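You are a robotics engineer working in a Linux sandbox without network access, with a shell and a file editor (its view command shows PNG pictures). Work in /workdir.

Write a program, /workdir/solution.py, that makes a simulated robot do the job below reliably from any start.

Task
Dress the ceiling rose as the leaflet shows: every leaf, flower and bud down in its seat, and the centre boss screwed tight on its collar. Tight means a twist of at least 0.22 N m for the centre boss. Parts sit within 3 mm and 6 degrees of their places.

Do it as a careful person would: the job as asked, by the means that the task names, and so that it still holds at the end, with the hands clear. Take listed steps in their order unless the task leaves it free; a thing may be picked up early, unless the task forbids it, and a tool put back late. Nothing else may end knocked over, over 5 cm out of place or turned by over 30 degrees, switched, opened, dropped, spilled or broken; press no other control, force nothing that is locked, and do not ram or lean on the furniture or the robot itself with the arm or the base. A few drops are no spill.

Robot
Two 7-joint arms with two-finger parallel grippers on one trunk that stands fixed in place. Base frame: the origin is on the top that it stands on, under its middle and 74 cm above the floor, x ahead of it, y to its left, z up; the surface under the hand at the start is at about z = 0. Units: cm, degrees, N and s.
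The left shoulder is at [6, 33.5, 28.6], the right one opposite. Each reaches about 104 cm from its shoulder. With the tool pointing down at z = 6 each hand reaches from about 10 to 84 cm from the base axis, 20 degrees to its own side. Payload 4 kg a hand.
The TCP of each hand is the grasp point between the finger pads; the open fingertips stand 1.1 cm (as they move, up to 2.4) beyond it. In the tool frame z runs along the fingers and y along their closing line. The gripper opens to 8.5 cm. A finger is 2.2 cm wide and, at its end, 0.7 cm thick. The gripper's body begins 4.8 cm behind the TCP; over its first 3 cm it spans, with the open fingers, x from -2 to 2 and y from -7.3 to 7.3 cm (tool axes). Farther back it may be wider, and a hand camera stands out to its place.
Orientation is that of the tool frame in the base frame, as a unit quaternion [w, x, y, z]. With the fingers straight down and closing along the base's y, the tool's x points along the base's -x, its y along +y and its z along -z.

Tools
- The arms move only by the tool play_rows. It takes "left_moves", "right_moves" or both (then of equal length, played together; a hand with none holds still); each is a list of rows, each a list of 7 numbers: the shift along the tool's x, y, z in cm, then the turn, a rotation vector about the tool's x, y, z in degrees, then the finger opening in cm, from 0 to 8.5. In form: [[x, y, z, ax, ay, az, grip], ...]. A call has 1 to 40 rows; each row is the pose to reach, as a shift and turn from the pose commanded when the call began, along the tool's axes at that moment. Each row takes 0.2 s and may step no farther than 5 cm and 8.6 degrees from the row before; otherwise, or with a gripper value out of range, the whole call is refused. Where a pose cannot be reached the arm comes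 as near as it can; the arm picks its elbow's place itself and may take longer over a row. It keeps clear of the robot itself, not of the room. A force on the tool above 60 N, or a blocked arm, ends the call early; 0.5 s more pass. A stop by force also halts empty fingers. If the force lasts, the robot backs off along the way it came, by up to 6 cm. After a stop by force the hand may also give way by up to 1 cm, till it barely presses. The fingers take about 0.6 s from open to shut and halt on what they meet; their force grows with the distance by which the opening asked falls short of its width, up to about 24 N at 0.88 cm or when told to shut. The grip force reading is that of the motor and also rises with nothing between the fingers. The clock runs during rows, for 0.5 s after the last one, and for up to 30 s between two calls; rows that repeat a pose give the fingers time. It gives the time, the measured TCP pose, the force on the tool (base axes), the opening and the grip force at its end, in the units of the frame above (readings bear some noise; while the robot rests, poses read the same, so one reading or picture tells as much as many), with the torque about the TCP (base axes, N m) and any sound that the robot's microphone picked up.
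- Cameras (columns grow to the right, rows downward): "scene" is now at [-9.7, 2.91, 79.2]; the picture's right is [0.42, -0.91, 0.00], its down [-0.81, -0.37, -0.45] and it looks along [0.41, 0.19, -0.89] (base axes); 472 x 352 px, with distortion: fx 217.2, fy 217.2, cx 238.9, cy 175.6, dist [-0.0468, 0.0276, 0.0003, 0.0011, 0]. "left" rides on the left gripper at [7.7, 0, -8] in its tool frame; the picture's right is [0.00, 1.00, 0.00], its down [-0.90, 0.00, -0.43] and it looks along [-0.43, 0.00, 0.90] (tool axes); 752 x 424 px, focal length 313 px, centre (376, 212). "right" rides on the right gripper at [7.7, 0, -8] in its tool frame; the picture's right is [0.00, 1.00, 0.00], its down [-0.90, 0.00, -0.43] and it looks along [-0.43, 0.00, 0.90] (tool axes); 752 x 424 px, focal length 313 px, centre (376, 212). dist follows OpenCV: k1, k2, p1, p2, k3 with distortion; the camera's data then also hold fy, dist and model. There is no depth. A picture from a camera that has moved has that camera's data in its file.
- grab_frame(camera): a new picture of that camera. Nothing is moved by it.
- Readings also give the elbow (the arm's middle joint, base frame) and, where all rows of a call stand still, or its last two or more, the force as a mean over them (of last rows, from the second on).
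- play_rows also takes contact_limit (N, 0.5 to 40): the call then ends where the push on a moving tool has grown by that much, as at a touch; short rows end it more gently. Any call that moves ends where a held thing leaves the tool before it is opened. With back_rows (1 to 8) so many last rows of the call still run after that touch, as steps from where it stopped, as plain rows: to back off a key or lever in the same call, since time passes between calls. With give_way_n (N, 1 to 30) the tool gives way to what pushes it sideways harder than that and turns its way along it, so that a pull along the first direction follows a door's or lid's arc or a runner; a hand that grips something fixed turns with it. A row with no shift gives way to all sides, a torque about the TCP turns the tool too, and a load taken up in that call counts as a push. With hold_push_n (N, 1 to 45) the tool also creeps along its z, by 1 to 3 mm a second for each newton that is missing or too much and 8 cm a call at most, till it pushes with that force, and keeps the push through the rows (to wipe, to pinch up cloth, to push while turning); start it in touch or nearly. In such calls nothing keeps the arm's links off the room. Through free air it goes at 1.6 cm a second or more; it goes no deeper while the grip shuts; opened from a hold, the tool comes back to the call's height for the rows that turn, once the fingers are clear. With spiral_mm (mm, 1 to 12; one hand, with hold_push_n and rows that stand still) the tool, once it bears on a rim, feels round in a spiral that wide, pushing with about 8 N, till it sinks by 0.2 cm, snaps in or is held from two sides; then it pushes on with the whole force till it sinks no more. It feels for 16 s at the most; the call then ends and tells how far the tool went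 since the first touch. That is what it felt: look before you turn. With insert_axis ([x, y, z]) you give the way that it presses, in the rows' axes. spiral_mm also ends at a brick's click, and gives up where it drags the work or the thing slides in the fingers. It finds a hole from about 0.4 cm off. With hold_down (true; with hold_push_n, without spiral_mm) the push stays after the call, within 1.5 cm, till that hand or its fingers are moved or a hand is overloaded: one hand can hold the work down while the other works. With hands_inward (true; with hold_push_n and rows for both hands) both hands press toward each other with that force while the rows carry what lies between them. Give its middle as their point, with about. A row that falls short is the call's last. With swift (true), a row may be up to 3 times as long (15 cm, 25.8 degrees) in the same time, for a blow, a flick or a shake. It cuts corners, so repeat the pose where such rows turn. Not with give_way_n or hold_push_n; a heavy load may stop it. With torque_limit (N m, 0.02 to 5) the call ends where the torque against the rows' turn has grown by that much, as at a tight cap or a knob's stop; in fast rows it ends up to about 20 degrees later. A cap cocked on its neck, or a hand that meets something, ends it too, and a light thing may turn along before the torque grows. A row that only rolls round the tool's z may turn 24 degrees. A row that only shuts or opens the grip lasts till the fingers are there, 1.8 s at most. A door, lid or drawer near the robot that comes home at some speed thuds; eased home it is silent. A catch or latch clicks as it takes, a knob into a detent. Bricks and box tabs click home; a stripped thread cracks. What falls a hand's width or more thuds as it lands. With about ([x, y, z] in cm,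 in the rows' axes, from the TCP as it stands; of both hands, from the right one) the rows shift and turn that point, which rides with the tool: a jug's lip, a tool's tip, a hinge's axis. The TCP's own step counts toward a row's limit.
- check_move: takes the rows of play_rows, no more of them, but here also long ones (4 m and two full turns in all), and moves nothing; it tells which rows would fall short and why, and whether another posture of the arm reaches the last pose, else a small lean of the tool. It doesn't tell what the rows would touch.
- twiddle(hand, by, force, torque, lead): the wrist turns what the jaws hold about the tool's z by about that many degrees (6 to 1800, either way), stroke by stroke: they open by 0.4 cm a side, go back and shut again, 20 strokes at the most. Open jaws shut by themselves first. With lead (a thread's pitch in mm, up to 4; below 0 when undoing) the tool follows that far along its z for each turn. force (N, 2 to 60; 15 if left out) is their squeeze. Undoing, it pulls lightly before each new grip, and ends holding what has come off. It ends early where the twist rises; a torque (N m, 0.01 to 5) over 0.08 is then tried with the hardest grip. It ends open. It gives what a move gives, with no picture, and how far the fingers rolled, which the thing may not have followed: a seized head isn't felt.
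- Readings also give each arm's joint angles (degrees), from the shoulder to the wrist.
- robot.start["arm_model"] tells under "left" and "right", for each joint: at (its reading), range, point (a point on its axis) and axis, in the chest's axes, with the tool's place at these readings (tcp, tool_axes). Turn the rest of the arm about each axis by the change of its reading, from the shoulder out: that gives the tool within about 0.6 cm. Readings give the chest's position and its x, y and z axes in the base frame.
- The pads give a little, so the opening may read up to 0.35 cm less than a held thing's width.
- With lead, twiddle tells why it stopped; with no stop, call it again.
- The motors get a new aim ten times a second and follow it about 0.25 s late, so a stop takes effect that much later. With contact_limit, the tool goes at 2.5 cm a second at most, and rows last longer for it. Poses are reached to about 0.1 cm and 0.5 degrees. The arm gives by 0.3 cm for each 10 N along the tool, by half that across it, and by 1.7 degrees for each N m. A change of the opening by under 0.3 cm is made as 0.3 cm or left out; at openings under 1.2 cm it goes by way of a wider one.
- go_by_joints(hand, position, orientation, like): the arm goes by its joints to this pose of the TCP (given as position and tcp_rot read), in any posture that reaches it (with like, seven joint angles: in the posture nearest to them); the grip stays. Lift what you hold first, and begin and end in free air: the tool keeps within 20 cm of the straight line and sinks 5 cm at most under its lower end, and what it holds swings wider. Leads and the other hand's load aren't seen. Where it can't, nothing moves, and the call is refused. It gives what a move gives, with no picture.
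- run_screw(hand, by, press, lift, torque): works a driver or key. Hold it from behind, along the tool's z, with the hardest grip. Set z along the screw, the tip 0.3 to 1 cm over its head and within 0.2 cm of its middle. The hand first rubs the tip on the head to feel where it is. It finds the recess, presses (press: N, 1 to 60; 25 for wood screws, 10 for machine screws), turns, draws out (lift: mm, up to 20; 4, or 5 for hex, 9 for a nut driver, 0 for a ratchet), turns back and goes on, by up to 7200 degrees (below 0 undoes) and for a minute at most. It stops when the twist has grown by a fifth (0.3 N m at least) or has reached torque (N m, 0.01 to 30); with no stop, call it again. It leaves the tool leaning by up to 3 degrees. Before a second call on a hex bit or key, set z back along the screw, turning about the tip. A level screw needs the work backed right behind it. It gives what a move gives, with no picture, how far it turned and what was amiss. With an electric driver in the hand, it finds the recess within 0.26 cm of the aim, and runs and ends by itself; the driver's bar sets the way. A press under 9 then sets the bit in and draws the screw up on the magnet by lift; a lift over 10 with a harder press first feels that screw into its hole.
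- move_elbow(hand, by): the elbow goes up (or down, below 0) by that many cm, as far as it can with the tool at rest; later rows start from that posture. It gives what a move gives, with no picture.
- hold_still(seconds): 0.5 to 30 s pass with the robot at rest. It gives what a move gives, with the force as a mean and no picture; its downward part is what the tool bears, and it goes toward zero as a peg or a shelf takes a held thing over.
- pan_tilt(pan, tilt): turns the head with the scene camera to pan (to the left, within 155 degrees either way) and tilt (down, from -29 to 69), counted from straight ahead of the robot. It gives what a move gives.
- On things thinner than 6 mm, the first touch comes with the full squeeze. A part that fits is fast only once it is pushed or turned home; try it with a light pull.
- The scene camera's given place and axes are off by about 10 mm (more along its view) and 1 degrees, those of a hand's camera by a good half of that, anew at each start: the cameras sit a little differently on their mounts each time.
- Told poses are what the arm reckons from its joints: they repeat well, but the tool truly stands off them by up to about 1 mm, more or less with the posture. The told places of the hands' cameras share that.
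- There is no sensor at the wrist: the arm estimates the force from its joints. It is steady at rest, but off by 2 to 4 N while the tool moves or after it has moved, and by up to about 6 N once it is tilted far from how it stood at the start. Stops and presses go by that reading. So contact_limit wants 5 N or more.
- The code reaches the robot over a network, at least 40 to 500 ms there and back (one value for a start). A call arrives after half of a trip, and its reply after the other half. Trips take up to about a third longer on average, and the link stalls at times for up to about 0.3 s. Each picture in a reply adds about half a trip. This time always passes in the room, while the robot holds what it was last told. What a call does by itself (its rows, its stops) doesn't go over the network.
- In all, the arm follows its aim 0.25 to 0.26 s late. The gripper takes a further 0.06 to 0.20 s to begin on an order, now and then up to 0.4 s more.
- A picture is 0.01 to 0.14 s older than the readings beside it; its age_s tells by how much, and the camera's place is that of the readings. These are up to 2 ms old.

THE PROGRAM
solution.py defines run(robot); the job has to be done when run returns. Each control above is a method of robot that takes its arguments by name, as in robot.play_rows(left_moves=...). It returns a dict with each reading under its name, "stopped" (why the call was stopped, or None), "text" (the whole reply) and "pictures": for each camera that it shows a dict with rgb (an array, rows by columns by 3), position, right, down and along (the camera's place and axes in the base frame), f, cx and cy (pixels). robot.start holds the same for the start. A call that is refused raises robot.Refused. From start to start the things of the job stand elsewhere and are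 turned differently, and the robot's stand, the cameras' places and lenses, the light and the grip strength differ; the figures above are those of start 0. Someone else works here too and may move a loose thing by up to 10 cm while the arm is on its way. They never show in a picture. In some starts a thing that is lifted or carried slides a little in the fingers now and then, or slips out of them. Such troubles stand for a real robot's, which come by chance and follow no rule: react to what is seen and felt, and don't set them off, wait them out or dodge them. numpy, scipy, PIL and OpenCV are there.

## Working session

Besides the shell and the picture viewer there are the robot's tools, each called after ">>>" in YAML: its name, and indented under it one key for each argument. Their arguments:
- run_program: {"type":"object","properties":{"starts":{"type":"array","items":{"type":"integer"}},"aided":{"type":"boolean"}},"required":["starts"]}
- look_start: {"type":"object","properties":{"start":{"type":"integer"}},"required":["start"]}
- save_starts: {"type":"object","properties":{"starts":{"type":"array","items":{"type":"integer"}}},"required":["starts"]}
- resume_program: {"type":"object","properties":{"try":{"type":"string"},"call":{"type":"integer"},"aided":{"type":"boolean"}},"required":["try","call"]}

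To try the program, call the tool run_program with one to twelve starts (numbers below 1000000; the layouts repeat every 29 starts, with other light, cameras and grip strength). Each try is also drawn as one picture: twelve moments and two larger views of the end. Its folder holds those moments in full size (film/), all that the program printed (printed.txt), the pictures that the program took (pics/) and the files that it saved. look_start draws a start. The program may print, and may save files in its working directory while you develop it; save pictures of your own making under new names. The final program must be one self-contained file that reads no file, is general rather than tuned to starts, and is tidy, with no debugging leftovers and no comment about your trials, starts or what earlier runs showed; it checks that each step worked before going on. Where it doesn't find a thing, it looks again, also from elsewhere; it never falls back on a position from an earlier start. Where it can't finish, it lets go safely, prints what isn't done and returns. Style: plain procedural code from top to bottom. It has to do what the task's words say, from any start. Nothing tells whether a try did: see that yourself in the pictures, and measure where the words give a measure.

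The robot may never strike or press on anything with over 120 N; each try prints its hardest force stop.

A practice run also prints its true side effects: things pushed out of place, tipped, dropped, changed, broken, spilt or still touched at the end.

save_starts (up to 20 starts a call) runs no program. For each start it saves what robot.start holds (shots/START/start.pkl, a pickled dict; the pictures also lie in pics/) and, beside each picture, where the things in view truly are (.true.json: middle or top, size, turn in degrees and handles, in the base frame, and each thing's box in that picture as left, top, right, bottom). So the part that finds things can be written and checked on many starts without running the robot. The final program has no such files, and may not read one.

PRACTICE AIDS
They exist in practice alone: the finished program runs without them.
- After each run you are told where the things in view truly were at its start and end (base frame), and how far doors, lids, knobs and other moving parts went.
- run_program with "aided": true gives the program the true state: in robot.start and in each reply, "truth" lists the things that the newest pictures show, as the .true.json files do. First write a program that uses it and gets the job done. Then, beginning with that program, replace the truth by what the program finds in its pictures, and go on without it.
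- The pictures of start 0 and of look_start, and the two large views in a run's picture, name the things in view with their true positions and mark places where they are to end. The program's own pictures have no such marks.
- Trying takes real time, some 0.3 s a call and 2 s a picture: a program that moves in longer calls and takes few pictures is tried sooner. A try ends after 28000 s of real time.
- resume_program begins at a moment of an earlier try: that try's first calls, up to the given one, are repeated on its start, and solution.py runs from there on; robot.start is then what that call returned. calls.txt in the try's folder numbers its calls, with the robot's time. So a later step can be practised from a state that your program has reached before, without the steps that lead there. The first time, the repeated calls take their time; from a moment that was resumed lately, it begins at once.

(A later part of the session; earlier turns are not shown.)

View /workdir/v/a.png

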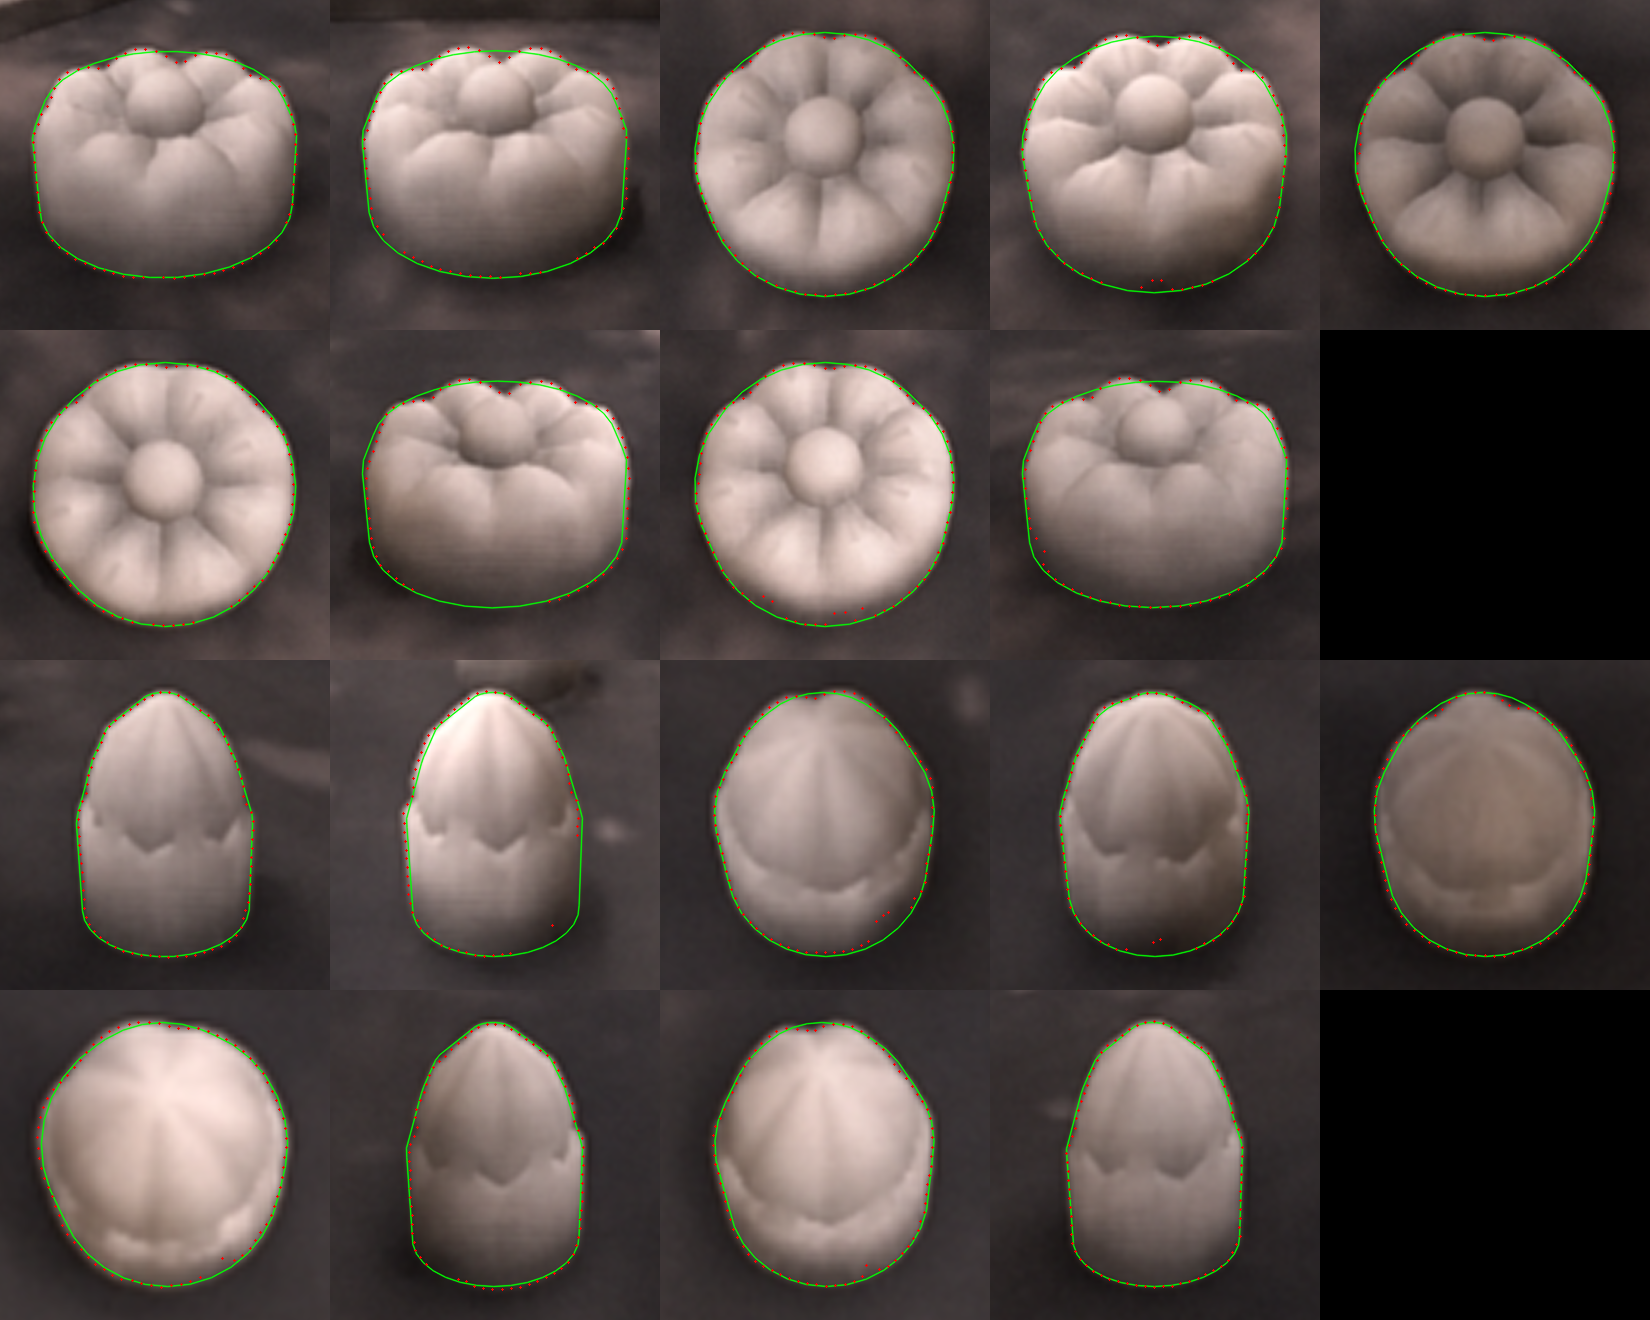

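View /workdir/v/b.png

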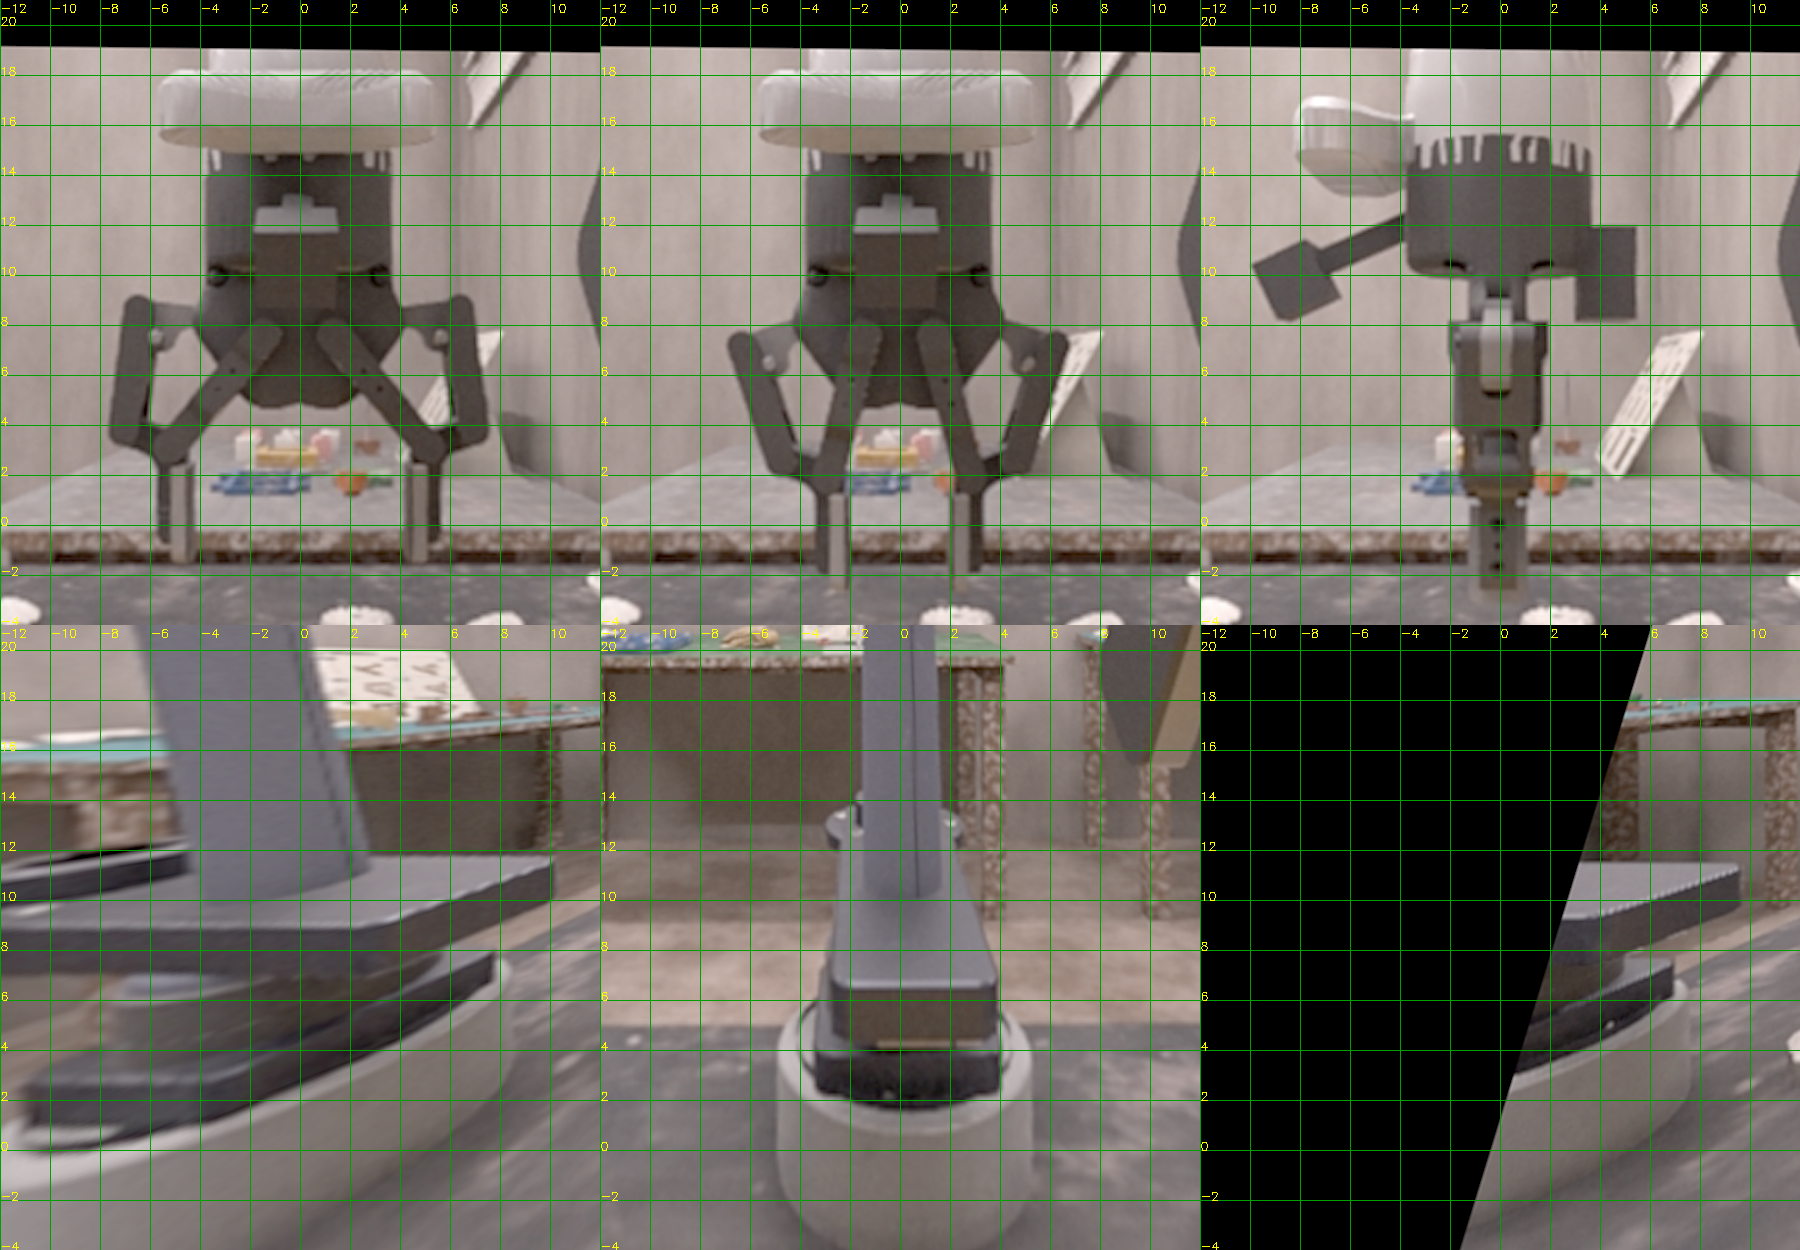

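```bash
cd /workdir; ls; ls runs; cat lib1.py; cat lib2.py; cat geo.py
```

```text
ba.py
c11.npy
c11i.npy
c11r.npy
fitm.py
geo.py
lib0.py
lib1.py
lib2.py
mont.py
pics
runs
sheet.py
sheet2.py
shots
solution.py
start0
t.py
tr.py
v
002_start1
004_start7
005_start11
006_start11
007_start11
import numpy as np, cv2, pickle
from scipy.spatial.transform import Rotation as Rot
def rot_of(q): return Rot.from_quat([q[1],q[2],q[3],q[0]]).as_matrix()
def quat_of(R):
    q=Rot.from_matrix(R).as_quat(); return [float(q[3]),float(q[0]),float(q[1]),float(q[2])]
def rv(axis,deg): 
    a=np.asarray(axis,float); return Rot.from_rotvec(a/np.linalg.norm(a)*np.radians(deg)).as_matrix()
DOWN=np.diag([-1.,1,-1])
def down(yaw,pitch=0): return rv([0,0,1],yaw)@rv([0,1,0],-pitch)@DOWN
BASE={'left':np.array([6,33.]),'right':np.array([6,-33.])}
class S: pass
st=S()
def init(robot):
    st.robot=robot; st.last=robot.start; st.grip={h:min(8.5,robot.start[h+'_width']) for h in ('left','right')}; st.n=0
    st.cmd={h:pose(h) for h in BASE}
def pose(h): return np.array(st.last[h+'_position'],float), rot_of(st.last[h+'_tcp_rot'])
def note(r):
    if 'left_position' in r: st.last=r
    return r
def wrap(a): return (a+180)%360-180
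def split(R):
    z=R[:,2]; ax=np.cross([0,0,-1],z); s=np.linalg.norm(ax)
    t=ax/s*np.arctan2(s,-z[2]) if s>1e-9 else np.zeros(3)
    F=Rot.from_rotvec(-t).as_matrix()@R
    return np.degrees(np.arctan2(-F[1,0],-F[0,0])),t
def join(yaw,t): return Rot.from_rotvec(t).as_matrix()@down(yaw)
def az(h,p,R):
    w=p-31*R[:,2]; return np.degrees(np.arctan2(w[1]-BASE[h][1],w[0]-BASE[h][0]))
def path(h,p,R,step=4.0,short=False):
    p0,R0=st.cmd[h]; p=np.asarray(p,float)
    y0,t0=split(R0); y1,t1=split(R)
    j7=st.last[h+'_joint angles'][6]
    s0=wrap(180+az(h,p0,R0)-y0); s0+=360*round((j7-s0)/360)
    s1=wrap(180+az(h,p,R)-y1)
    dy=wrap(az(h,p,R)-az(h,p0,R0))-(s1-s0)
    if short or (abs(wrap(dy))<20): dy=wrap(dy)
    n=max(1,int(np.ceil(max(np.linalg.norm(p-p0)/step,(abs(dy)+np.degrees(np.linalg.norm(t1-t0)))/8))))
    return [(p0+(p-p0)*k/n,join(y0+dy*k/n,t0+(t1-t0)*k/n)) for k in range(1,n+1)]
def rows_of(h,poses,grip):
    p0,R0=st.cmd[h]
    return [list(map(float,np.r_[R0.T@(p-p0),np.degrees(Rot.from_matrix(R0.T@R).as_rotvec()),grip])) for p,R in poses]
def play(h,poses,**kw):
    while poses:
        part,poses=poses[:20],poses[20:]
        r=note(st.robot.play_rows(**{h+'_moves':rows_of(h,part,st.grip[h])},**kw))
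        st.cmd[h]=part[-1]
        bad=[k for k in r if 'reach' in k]
        if r['stopped'] or bad:
            print('STOPPED',r['stopped'],[r[k] for k in bad]); st.cmd[h]=pose(h); break
    return r
def move(h,p,R,grip=None,step=4.0,settle=0,short=False,**kw):
    if grip is not None: st.grip[h]=grip
    ps=path(h,p,R,step,short); ps+=[ps[-1]]*settle
    return play(h,ps,**kw)
def err(h):
    p,R=pose(h); pc,Rc=st.cmd[h]
    return np.round(p-pc,2),np.round(np.degrees(Rot.from_matrix(R@Rc.T).as_rotvec()),2)
def snap(h,name):
    r=st.robot.grab_frame(camera=h)
    pic=r['pictures'][h]
    pickle.dump({'pic':pic,'hand':h,'truth':r.get('truth'),'last':{k:v for k,v in st.last.items() if k not in('pictures',)}},open(f'{name}.pkl','wb'))
    return pic
def view(h,target,yaw,pitch,dist,name,off=12):
    R=down(yaw,pitch)
    a=np.radians(25.5-off); d=R@np.array([-np.sin(a),0,np.cos(a)])
    p=np.array(target,float)-d*dist-R@np.array([7.7,0,-8])
    r=move(h,p,R,settle=3)
    print(name,np.round(p,1),err(h),st.last[h+'_joint angles'])
    snap(h,name)
SHOULDER={'left':np.array([6,33.,28.57]),'right':np.array([6,-33.,28.57])}
SIGN={'left':np.array([-1,1,1,1,1,1,1.]),'right':np.array([1,1,-1,1,-1,1,-1.])}
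L1,L2,L3=42.08,31.44,30.95
def Rz(d):
    c,s=np.cos(np.radians(d)),np.sin(np.radians(d)); return np.array([[c,-s,0],[s,c,0],[0,0,1]])
def Ry(d):
    c,s=np.cos(np.radians(d)),np.sin(np.radians(d)); return np.array([[c,0,s],[0,1,0],[-s,0,c]])
def zyz(M):
    return np.degrees([np.arctan2(M[1,2],M[0,2]),np.arccos(np.clip(M[2,2],-1,1)),np.arctan2(M[2,1],-M[2,0])])
def flip(a): return np.array([wrap(a[0]+180),-a[1],wrap(a[2]+180)])
def fk(h,q):
    q=np.asarray(q)*SIGN[h]
    A=Rz(q[0])@Ry(q[1])@Rz(q[2]); B=A@Ry(q[3]); C=B@Rz(q[4])@Ry(q[5])@Rz(q[6]+180)
    return SHOULDER[h]+L1*A[:,2]+L2*B[:,2]+L3*C[:,2],C
def postures(h,p,R):
    w=np.asarray(p)-L3*R[:,2]-SHOULDER[h]; d=np.linalg.norm(w)
    if not 24.6<d<72.8: return []
    j4=np.degrees(np.arccos((d*d-L1*L1-L2*L2)/(2*L1*L2)))
    up=np.degrees(np.arccos((d*d+L1*L1-L2*L2)/(2*L1*d)))
    a=np.degrees(np.arctan2(w[1],w[0]))
    A0=Rz(a)@Ry(np.degrees(np.arccos(w[2]/d))-up)
    out=[]
    for sw in (0,-10,10,-20,20,-30,30,-45,45):
        A=rv(w,sw)@A0; s=zyz(A)
        if sw==0: s=np.array([a,np.degrees(np.arccos(w[2]/d))-up,0])
        elif abs(wrap(s[0]-a))>90: s=flip(s)
        wr=zyz((A@Ry(j4)).T@R@Rz(180))
        for b in (wr,flip(wr)):
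            q=np.r_[s,j4,b]
            over=np.abs(q)-[170,120,170,146,170,112,168]
            if over.max()<0:
                out.append(((sw/30)**2+(q[4]/100)**2+(np.maximum(0,over+[20,10,20,6,30,10,30])**2).sum()/400,q*SIGN[h]))
    return sorted(out,key=lambda o:o[0])
def joints(h,p,R):
    ps=postures(h,p,R)
    if not ps: print('no posture',p); return None
    q=ps[0][1]; t=st.last['t']
    try: r=note(st.robot.go_by_joints(hand=h,position=[float(v) for v in p],orientation=quat_of(R),like=[float(v) for v in q]))
    except st.robot.Refused as e: print('REFUSED',e,np.round(q)); return None
    st.cmd[h]=(np.array(p,float),R)
    print('  joints',np.round(q),st.last[h+'_joint angles'],'dt',round(st.last['t']-t,1),r['stopped'],*err(h))
    return r
def view(h,target,yaw,pitch,dist,name,off=12):
    R=down(yaw,pitch)
    a=np.radians(25.5-off); d=R@np.array([-np.sin(a),0,np.cos(a)])
    p=np.array(target,float)-d*dist-R@np.array([7.7,0,-8])
    if p[2]<13:
        move(h,st.cmd[h][0]*[1,1,0]+[0,0,15],st.cmd[h][1],short=True)
        if joints(h,p*[1,1,0]+[0,0,15],R) is None: return
    elif joints(h,p,R) is None: return
    move(h,p,R,settle=3,short=True)
    snap(h,name)
import numpy as np, cv2, pickle, json
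def load(s): return pickle.load(open(f'/workdir/shots/{s}/start.pkl','rb'))
def project(pic,P):
    P=np.asarray(P,float); d=P-np.asarray(pic['position'])
    z=d@np.asarray(pic['along']); z=np.where(z<1e-3,np.nan,z)
    x=d@np.asarray(pic['right'])/z; y=d@np.asarray(pic['down'])/z
    if 'dist' in pic:
        k1,k2,p1,p2,k3=pic['dist']; r2=x*x+y*y; r2=np.where(r2>3,np.nan,r2)
        g=1+k1*r2+k2*r2*r2+k3*r2**3
        x,y=x*g+2*p1*x*y+p2*(r2+2*x*x), y*g+p1*(r2+2*y*y)+2*p2*x*y
    return np.stack([pic['cx']+pic['f']*x,pic['cy']+pic.get('fy',pic['f'])*y],-1)
def topview(pic,x0,x1,y0,y1,res,z=0):
    xs=np.arange(x1,x0,-res); ys=np.arange(y1,y0,-res)
    X,Y=np.meshgrid(xs,ys,indexing='ij')
    uv=np.nan_to_num(project(pic,np.stack([X,Y,np.full_like(X,z)],-1)),nan=-10).astype(np.float32)
    return cv2.remap(pic['rgb'],uv[...,0],uv[...,1],cv2.INTER_LINEAR)
def grid(im,x0,x1,y0,y1,res,step=10):
    im=im.copy()
    for x in range(int(np.ceil(x0/step))*step,int(x1)+1,step):
        r=int((x1-x)/res); cv2.line(im,(0,r),(im.shape[1],r),(0,120,0),1); cv2.putText(im,str(x),(2,r-2),0,0.4,(0,255,0),1)
    for y in range(int(np.ceil(y0/step))*step,int(y1)+1,step):
        c=int((y1-y)/res); cv2.line(im,(c,0),(c,im.shape[0]),(0,120,0),1); cv2.putText(im,str(y),(c+2,12),0,0.4,(0,255,0),1)
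    return im
```

```bash
cd /workdir; cat ba.py; cat fitm.py; cat mont.py; cat solution.py | tail -80
```

```text
import numpy as np, cv2, pickle, glob, sys
from scipy.spatial.transform import Rotation as Rot
from scipy.optimize import least_squares
from geo import project, topview
def corrected(pic,c):
    A=np.stack([pic['right'],pic['down'],pic['along']],1)
    u,_,vt=np.linalg.svd(A); A=u@vt
    B=A@Rot.from_rotvec(c[3:6]).as_matrix()
    q=dict(pic); q['position']=pic['position']+A@c[:3]; q['right'],q['down'],q['along']=B.T
    if len(c)>6: q['f']=pic['f']*(1+c[6]); q['cx']=pic['cx']+c[7]; q['cy']=pic['cy']+c[8]
    return q
def ray(pic,uv):
    uv=np.asarray(uv,float)
    d=pic['along']+((uv[...,0:1]-pic['cx'])/pic['f'])*pic['right']+((uv[...,1:2]-pic['cy'])/pic['f'])*pic['down']
    return d/np.linalg.norm(d,axis=-1,keepdims=True)
def patch(g,pic,P,half,res):
    a=np.arange(-half,half+1)*res
    X,Y=np.meshgrid(P[0]+a,P[1]+a,indexing='ij')
    uv=project(pic,np.stack([X,Y,np.full_like(X,P[2])],-1))
    if not np.isfinite(uv).all() or uv[...,0].min()<1 or uv[...,0].max()>750 or uv[...,1].min()<1 or uv[...,1].max()>422: return None
    return cv2.remap(g,uv[...,0].astype('f4'),uv[...,1].astype('f4'),cv2.INTER_LINEAR)
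def match(pics,c,pts,search,res=0.06,half=12):
    cp=[corrected(p,c) for p in pics]
    gs=[cv2.GaussianBlur(p['rgb'][:,:,2].astype('f4'),(0,0),0.8) for p in pics]
    obs=[]
    for j,P in enumerate(pts):
        sc=[]
        for i,p in enumerate(cp):
            d=P-p['position']; sc.append(-d[2]/np.linalg.norm(d)**3)
        ref=None
        o=[]
        for i in np.argsort(sc)[::-1]:
            if sc[i]<0.0007: break
            uv=project(cp[i],P)
            if uv[1]>265: continue
            if ref is None:
                ref=patch(gs[i],cp[i],P,half,res)
                if ref is not None: o.append((i,uv))
                continue
            big=patch(gs[i],cp[i],P,half+search,res)
            if big is None: continue
            m=cv2.matchTemplate(big,ref,cv2.TM_CCOEFF_NORMED)
            a,b=np.unravel_index(m.argmax(),m.shape)
            if m[a,b]<0.85 or a in(0,2*search) or b in (0,2*search): continue
            da=0.5*(m[a-1,b]-m[a+1,b])/(m[a-1,b]-2*m[a,b]+m[a+1,b]); db=0.5*(m[a,b-1]-m[a,b+1])/(m[a,b-1]-2*m[a,b]+m[a,b+1])
            o.append((i,project(cp[i],P+np.array([a+da-search,b+db-search,0])*res)))
        if len(o)>=3: obs+= [(j,i,uv) for i,uv in o]
    return obs
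def triang(cp,obs,n):
    J=np.array([o[0] for o in obs]); I=np.array([o[1] for o in obs]); UV=np.array([o[2] for o in obs])
    D=np.zeros((len(obs),3)); O=D.copy()
    for i,p in enumerate(cp):
        m=I==i; D[m]=ray(p,UV[m]); O[m]=p['position']
    M=np.eye(3)-D[:,:,None]*D[:,None,:]
    A=np.zeros((n,3,3)); b=np.zeros((n,3)); np.add.at(A,J,M); np.add.at(b,J,(M@O[:,:,None])[...,0])
    X=np.linalg.solve(A+1e-9*np.eye(3),b[...,None])[...,0]
    r=np.zeros((len(obs),2))
    for i,p in enumerate(cp):
        m=I==i; r[m]=project(p,X[J[m]])-UV[m]
    return X,np.nan_to_num(r,nan=50),J,I
def calibrate(pics,centre,intr=False,ztop=1.8):
    pts=[]
    for x in np.arange(-24,24,1.7):
        for y in np.arange(-28,28,1.7):
            if np.hypot(x,y)<4 or np.hypot(x,y)<13: pts.append([centre[0]+x,centre[1]+y,ztop])
            elif max(abs(x),abs(y))>17: pts.append([centre[0]+x,centre[1]+y,0])
    pts=np.array(pts); c=np.zeros(9 if intr else 6)
    for search in (22,8,5):
        obs=match(pics,c,pts,search)
        f=lambda c: triang([corrected(p,c) for p in pics],obs,len(pts))[1].ravel()
        s=least_squares(f,c,loss='cauchy',f_scale=0.5,x_scale=[.1,.1,.1,.003,.003,.003,.003,1,1][:len(c)]); c=s.x
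        X,r,J,I=triang([corrected(p,c) for p in pics],obs,len(pts))
        print(len(obs),np.round(c[:3],3),np.round(np.degrees(c[3:6]),3),c[6:],'med res',np.median(np.abs(r)))
        u=np.unique(J); t=u[pts[u,2]==0]; k=u[pts[u,2]>0]
        print('  z table',np.round(np.percentile(X[t,2],[25,50,75]),3),len(t),'z rose',np.round(np.percentile(X[k,2],[10,25,50,75,90]),3),len(k))
    for i in range(len(pics)): print(i,(I==i).sum(),np.round(np.median(r[I==i],0),2),np.round(np.median(np.abs(r[I==i])),2))
    return c
if __name__=='__main__':
    R='runs/005_start11'
    pics=[pickle.load(open(f,'rb'))['pic'] for f in sorted(glob.glob(R+'/rose??.pkl'))+sorted(glob.glob(R+'/leaf??.pkl'))]
    c=calibrate(pics,[33.5,2]); np.save('c11.npy',c)
    c=calibrate(pics,[33.5,2],True); np.save('c11i.npy',c)
from ba import *
from scipy.ndimage import map_coordinates, gaussian_filter1d
def hull_of(pic,P):
    uv=project(pic,P).astype('f4')
    h=uv[cv2.convexHull(uv,returnPoints=False)[:,0]]
    uv=project(pic,P); h=uv[cv2.convexHull(uv.astype('f4'),returnPoints=False)[:,0]]
    e=np.roll(h,-1,0)-h; L=np.linalg.norm(e,axis=1); n=np.stack([e[:,1],-e[:,0]],1)/np.maximum(L,1e-9)[:,None]
    return h,e,L,n
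def sdist(pic,P,q):
    h,e,L,n=hull_of(pic,P); k=L>1e-3
    return (q@n[k].T-(h[k]*n[k]).sum(1)).max(1)
def edges(pic,P,rng,N=80):
    h,e,L,n=hull_of(pic,P)
    s=(np.arange(N)+.5)/N*L.sum(); cs=np.r_[0,np.cumsum(L)]; i=np.searchsorted(cs,s)-1
    q=h[i]+e[i]*((s-cs[i])/L[i])[:,None]; n=n[i]
    t=np.arange(-rng-2,rng+2.01,.5)
    if 'g' not in pic: pic['g']=cv2.GaussianBlur(pic['rgb'].astype('f4').mean(2),(0,0),.6)
    S=q[:,None]+n[:,None]*t[None,:,None]
    pr=map_coordinates(pic['g'],[S[...,1],S[...,0]],order=1,mode='nearest')
    lg=-gaussian_filter1d(np.log(pr+5),1.5,axis=1,order=1)*2
    g=-gaussian_filter1d(pr,1.5,axis=1,order=1)*2
    out=[];
    for a in range(N):
        v=lg[a]; pk=[j for j in range(3,len(t)-3) if v[j]>=v[j-1] and v[j]>v[j+1] and v[j]>0.09 and v[j]>0.3*v.max()]
        if not pk: continue
        j=pk[-1]; w=g[a]
        for _ in range(3):
            if 1<j and w[j-1]>w[j]: j-=1
        d=w[j-1]-2*w[j]+w[j+1]
        if d>=0: continue
        out.append(q[a]+n[a]*(t[j]+0.5*np.clip(0.5*(w[j-1]-w[j+1])/d,-1,1)))
    out=np.array(out).reshape(-1,2)
    return out[(out[:,0]>2)&(out[:,0]<749)&(out[:,1]>2)&(out[:,1]<421)]
def lathe(prof,n=24):
    a=np.arange(n)*2*np.pi/n
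    return np.array([[r*np.cos(t),r*np.sin(t),z] for r,z in prof for t in a])
def place(M,p,R): return M@R.T+p
def fit(pics,build,x0,sig,rngs=(10,6,4,3,3)):
    x0=np.array(x0,float); x=x0.copy(); sig=np.array(sig,float)
    for rng in rngs:
        E=[edges(p,build(x),rng) for p in pics]
        def f(x):
            P=build(x); return np.concatenate([sdist(p,P,e) for p,e in zip(pics,E)]+[(x-x0)/sig*0.5])
        s=least_squares(f,x,loss='soft_l1',f_scale=0.7,diff_step=None,x_scale=sig); x=s.x
    print('res',np.median(np.abs(s.fun)),[len(e) for e in E])
    return x,E
def show(pics,P,E,out,n=330):
    ims=[]
    for p,e in zip(pics,E):
        h=hull_of(p,P)[0]; c=(h.max(0)+h.min(0))/2; k=n/(np.ptp(h,axis=0).max()*1.25)
        M=np.array([[k,0,n/2-k*c[0]],[0,k,n/2-k*c[1]]])
        im=cv2.warpAffine(np.ascontiguousarray(p['rgb'][:,:,::-1]),M,(n,n),flags=cv2.INTER_CUBIC)
        cv2.polylines(im,[np.round((h*k+M[:,2])*16).astype('i4')],True,(0,255,0),1,cv2.LINE_AA,4)
        for q in e*k+M[:,2]: cv2.circle(im,(int(round(q[0])),int(round(q[1]))),1,(0,0,255),-1)
        ims.append(im[::-1,::-1])
    while len(ims)%5: ims.append(ims[0]*0)
    cv2.imwrite(out,np.vstack([np.hstack(ims[i:i+5]) for i in range(0,len(ims),5)]))
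def Rz(d): return Rot.from_euler('z',d,degrees=True).as_matrix()
def Ry(d): return Rot.from_euler('y',d,degrees=True).as_matrix()
import sys,pickle,cv2,numpy as np
def mont(files,out,cols=2,flip=True,scale=1.0):
    ims=[]
    for f in files:
        if f.endswith('.pkl'): im=pickle.load(open(f,'rb'))['pic']['rgb'][:,:,::-1]
        else: im=cv2.imread(f)
        if flip and im.shape[1]==752: im=im[::-1,::-1]
        im=cv2.resize(np.ascontiguousarray(im),(int(752*scale),int(424*scale)),interpolation=cv2.INTER_CUBIC)
        cv2.putText(im,f.split('/')[-1],(5,20),0,0.6,(0,255,0),2)
        ims.append(im)
    while len(ims)%cols: ims.append(ims[0]*0)
    cv2.imwrite(out,np.vstack([np.hstack(ims[i:i+cols]) for i in range(0,len(ims),cols)]))
if __name__=='__main__':
    mont(sys.argv[4:],sys.argv[1],int(sys.argv[2]),scale=float(sys.argv[3]))
    r=move(h,p,R,settle=3)
    print(name,np.round(p,1),err(h),st.last[h+'_joint angles'])
    snap(h,name)
SHOULDER={'left':np.array([6,33.,28.57]),'right':np.array([6,-33.,28.57])}
SIGN={'left':np.array([-1,1,1,1,1,1,1.]),'right':np.array([1,1,-1,1,-1,1,-1.])}
L1,L2,L3=42.08,31.44,30.95
def Rz(d):
    c,s=np.cos(np.radians(d)),np.sin(np.radians(d)); return np.array([[c,-s,0],[s,c,0],[0,0,1]])
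def Ry(d):
    c,s=np.cos(np.radians(d)),np.sin(np.radians(d)); return np.array([[c,0,s],[0,1,0],[-s,0,c]])
def zyz(M):
    return np.degrees([np.arctan2(M[1,2],M[0,2]),np.arccos(np.clip(M[2,2],-1,1)),np.arctan2(M[2,1],-M[2,0])])
def flip(a): return np.array([wrap(a[0]+180),-a[1],wrap(a[2]+180)])
def fk(h,q):
    q=np.asarray(q)*SIGN[h]
    A=Rz(q[0])@Ry(q[1])@Rz(q[2]); B=A@Ry(q[3]); C=B@Rz(q[4])@Ry(q[5])@Rz(q[6]+180)
    return SHOULDER[h]+L1*A[:,2]+L2*B[:,2]+L3*C[:,2],C
def postures(h,p,R):
    w=np.asarray(p)-L3*R[:,2]-SHOULDER[h]; d=np.linalg.norm(w)
    if not 24.6<d<72.8: return []
    j4=np.degrees(np.arccos((d*d-L1*L1-L2*L2)/(2*L1*L2)))
    up=np.degrees(np.arccos((d*d+L1*L1-L2*L2)/(2*L1*d)))
    a=np.degrees(np.arctan2(w[1],w[0]))
    A0=Rz(a)@Ry(np.degrees(np.arccos(w[2]/d))-up)
    out=[]
    for sw in (0,-10,10,-20,20,-30,30,-45,45):
        A=rv(w,sw)@A0; s=zyz(A)
        if sw==0: s=np.array([a,np.degrees(np.arccos(w[2]/d))-up,0])
        elif abs(wrap(s[0]-a))>90: s=flip(s)
        wr=zyz((A@Ry(j4)).T@R@Rz(180))
        for b in (wr,flip(wr)):
            q=np.r_[s,j4,b]
            over=np.abs(q)-[170,120,170,146,170,112,168]
            if over.max()<0:
                out.append(((sw/30)**2+(q[4]/100)**2+(np.maximum(0,over+[20,10,20,6,30,10,30])**2).sum()/400,q*SIGN[h]))
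    return sorted(out,key=lambda o:o[0])
def joints(h,p,R):
    ps=postures(h,p,R)
    if not ps: print('no posture',p); return None
    q=ps[0][1]; t=st.last['t']
    try: r=note(st.robot.go_by_joints(hand=h,position=[float(v) for v in p],orientation=quat_of(R),like=[float(v) for v in q]))
    except st.robot.Refused as e: print('REFUSED',e,np.round(q)); return None
    st.cmd[h]=(np.array(p,float),R)
    print('  joints',np.round(q),st.last[h+'_joint angles'],'dt',round(st.last['t']-t,1),r['stopped'],*err(h))
    return r
def view(h,target,yaw,pitch,dist,name,off=12):
    R=down(yaw,pitch)
    a=np.radians(25.5-off); d=R@np.array([-np.sin(a),0,np.cos(a)])
    p=np.array(target,float)-d*dist-R@np.array([7.7,0,-8])
    if p[2]<13:
        move(h,st.cmd[h][0]*[1,1,0]+[0,0,15],st.cmd[h][1],short=True)
        if joints(h,p*[1,1,0]+[0,0,15],R) is None: return
    elif joints(h,p,R) is None: return
    move(h,p,R,settle=3,short=True)
    snap(h,name)
def run(robot):
    init(robot)
    for h in BASE: print(fk(h,st.last[h+'_joint angles']),pose(h))
    r=joints('left',[40,50,30],down(180)); print(r['text'])
    h='right'
    c=[34,0,2]
    i=0
    for yaw,pitch,dist in [(0,0,32),(0,0,20),(0,25,20),(-60,0,20),(-60,-25,24),(-120,0,20),(-120,25,20),(180,0,20),(180,-20,24),(120,0,20)]:
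        view(h,c,yaw,pitch,dist,f'rose{i:02d}'); i+=1
    for name,c in [('flower',[40.9,-20.7,1]),('bud',[44.9,-34.7,1.3])]:
        i=0
        for yaw,pitch,dist in [(50,35,14),(90,35,14),(90,0,13),(135,20,13),(180,0,13),(225,-10,14),(270,35,14),(270,0,13),(315,35,14)]:
            view(h,c,yaw,pitch,dist,f'{name}{i:02d}',off=5); i+=1
    move(h,st.cmd[h][0]+[0,0,8],st.cmd[h][1],short=True)
    joints(h,[45,-20,20],down(-20,30))
    move(h,[54,-24,13],down(-15,40),settle=3,short=True); snap(h,'panel')
    move(h,[40,-20,20],down(-30,0),short=True)
    joints(h,[22,-12,18],down(150,35)); snap(h,'mast0')
    joints(h,[20,-2,22],down(180,35)); snap(h,'mast1')
    joints(h,[36,-14,22],down(90,50))
    for i,(yaw,g) in enumerate([(90,8.5),(90,4.0),(0,4.0),(0,1.8)]):
        joints('left',[36,10,14],down(yaw))
        move('left',[36,10,14],down(yaw),grip=g,settle=4); snap(h,f'hand{i}')
    r=note(robot.move_elbow(hand='left',by=-10)); print(r['text'])
    r=note(robot.move_elbow(hand='left',by=30)); print(r['text'])
```

View /workdir/start0/pics/000_scene.png

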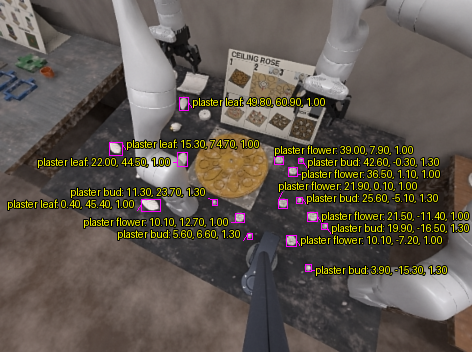

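```bash
cd /workdir; python3 mont.py v/a.png 2 1.0 runs/005_start11/rose00.pkl runs/005_start11/rose03.pkl runs/005_start11/leaf01.pkl runs/005_start11/boss01.pkl runs/007_start11/panel.pkl runs/004_start7/rose0.pkl; ls runs/004_start7 runs/005_start11 | head -120
```

```text
runs/004_start7:
boss0.pkl
boss1.pkl
boss2.pkl
boss3.pkl
calls.txt
collar0.pkl
collar1.pkl
film
film.png
leaflet0.pkl
leaflet1.pkl
leaflet2.pkl
leaflet3.pkl
pics
printed.txt
rose0.pkl
rose1.pkl
rose2.pkl
solution.py

runs/005_start11:
boss00.pkl
boss01.pkl
boss02.pkl
boss03.pkl
boss04.pkl
boss05.pkl
boss06.pkl
boss07.pkl
boss08.pkl
calls.txt
collar00.pkl
collar01.pkl
collar02.pkl
collar03.pkl
collar04.pkl
collar05.pkl
collar06.pkl
collar07.pkl
collar08.pkl
film
film.png
leaf00.pkl
leaf01.pkl
leaf02.pkl
leaf03.pkl
leaf04.pkl
leaf05.pkl
leaf06.pkl
leaf07.pkl
leaf08.pkl
pics
printed.txt
r_away.pkl
rose00.pkl
rose01.pkl
rose02.pkl
rose03.pkl
rose04.pkl
rose05.pkl
rose06.pkl
rose07.pkl
rose08.pkl
rose09.pkl
rose10.pkl
rose11.pkl
rose12.pkl
solution.py
```

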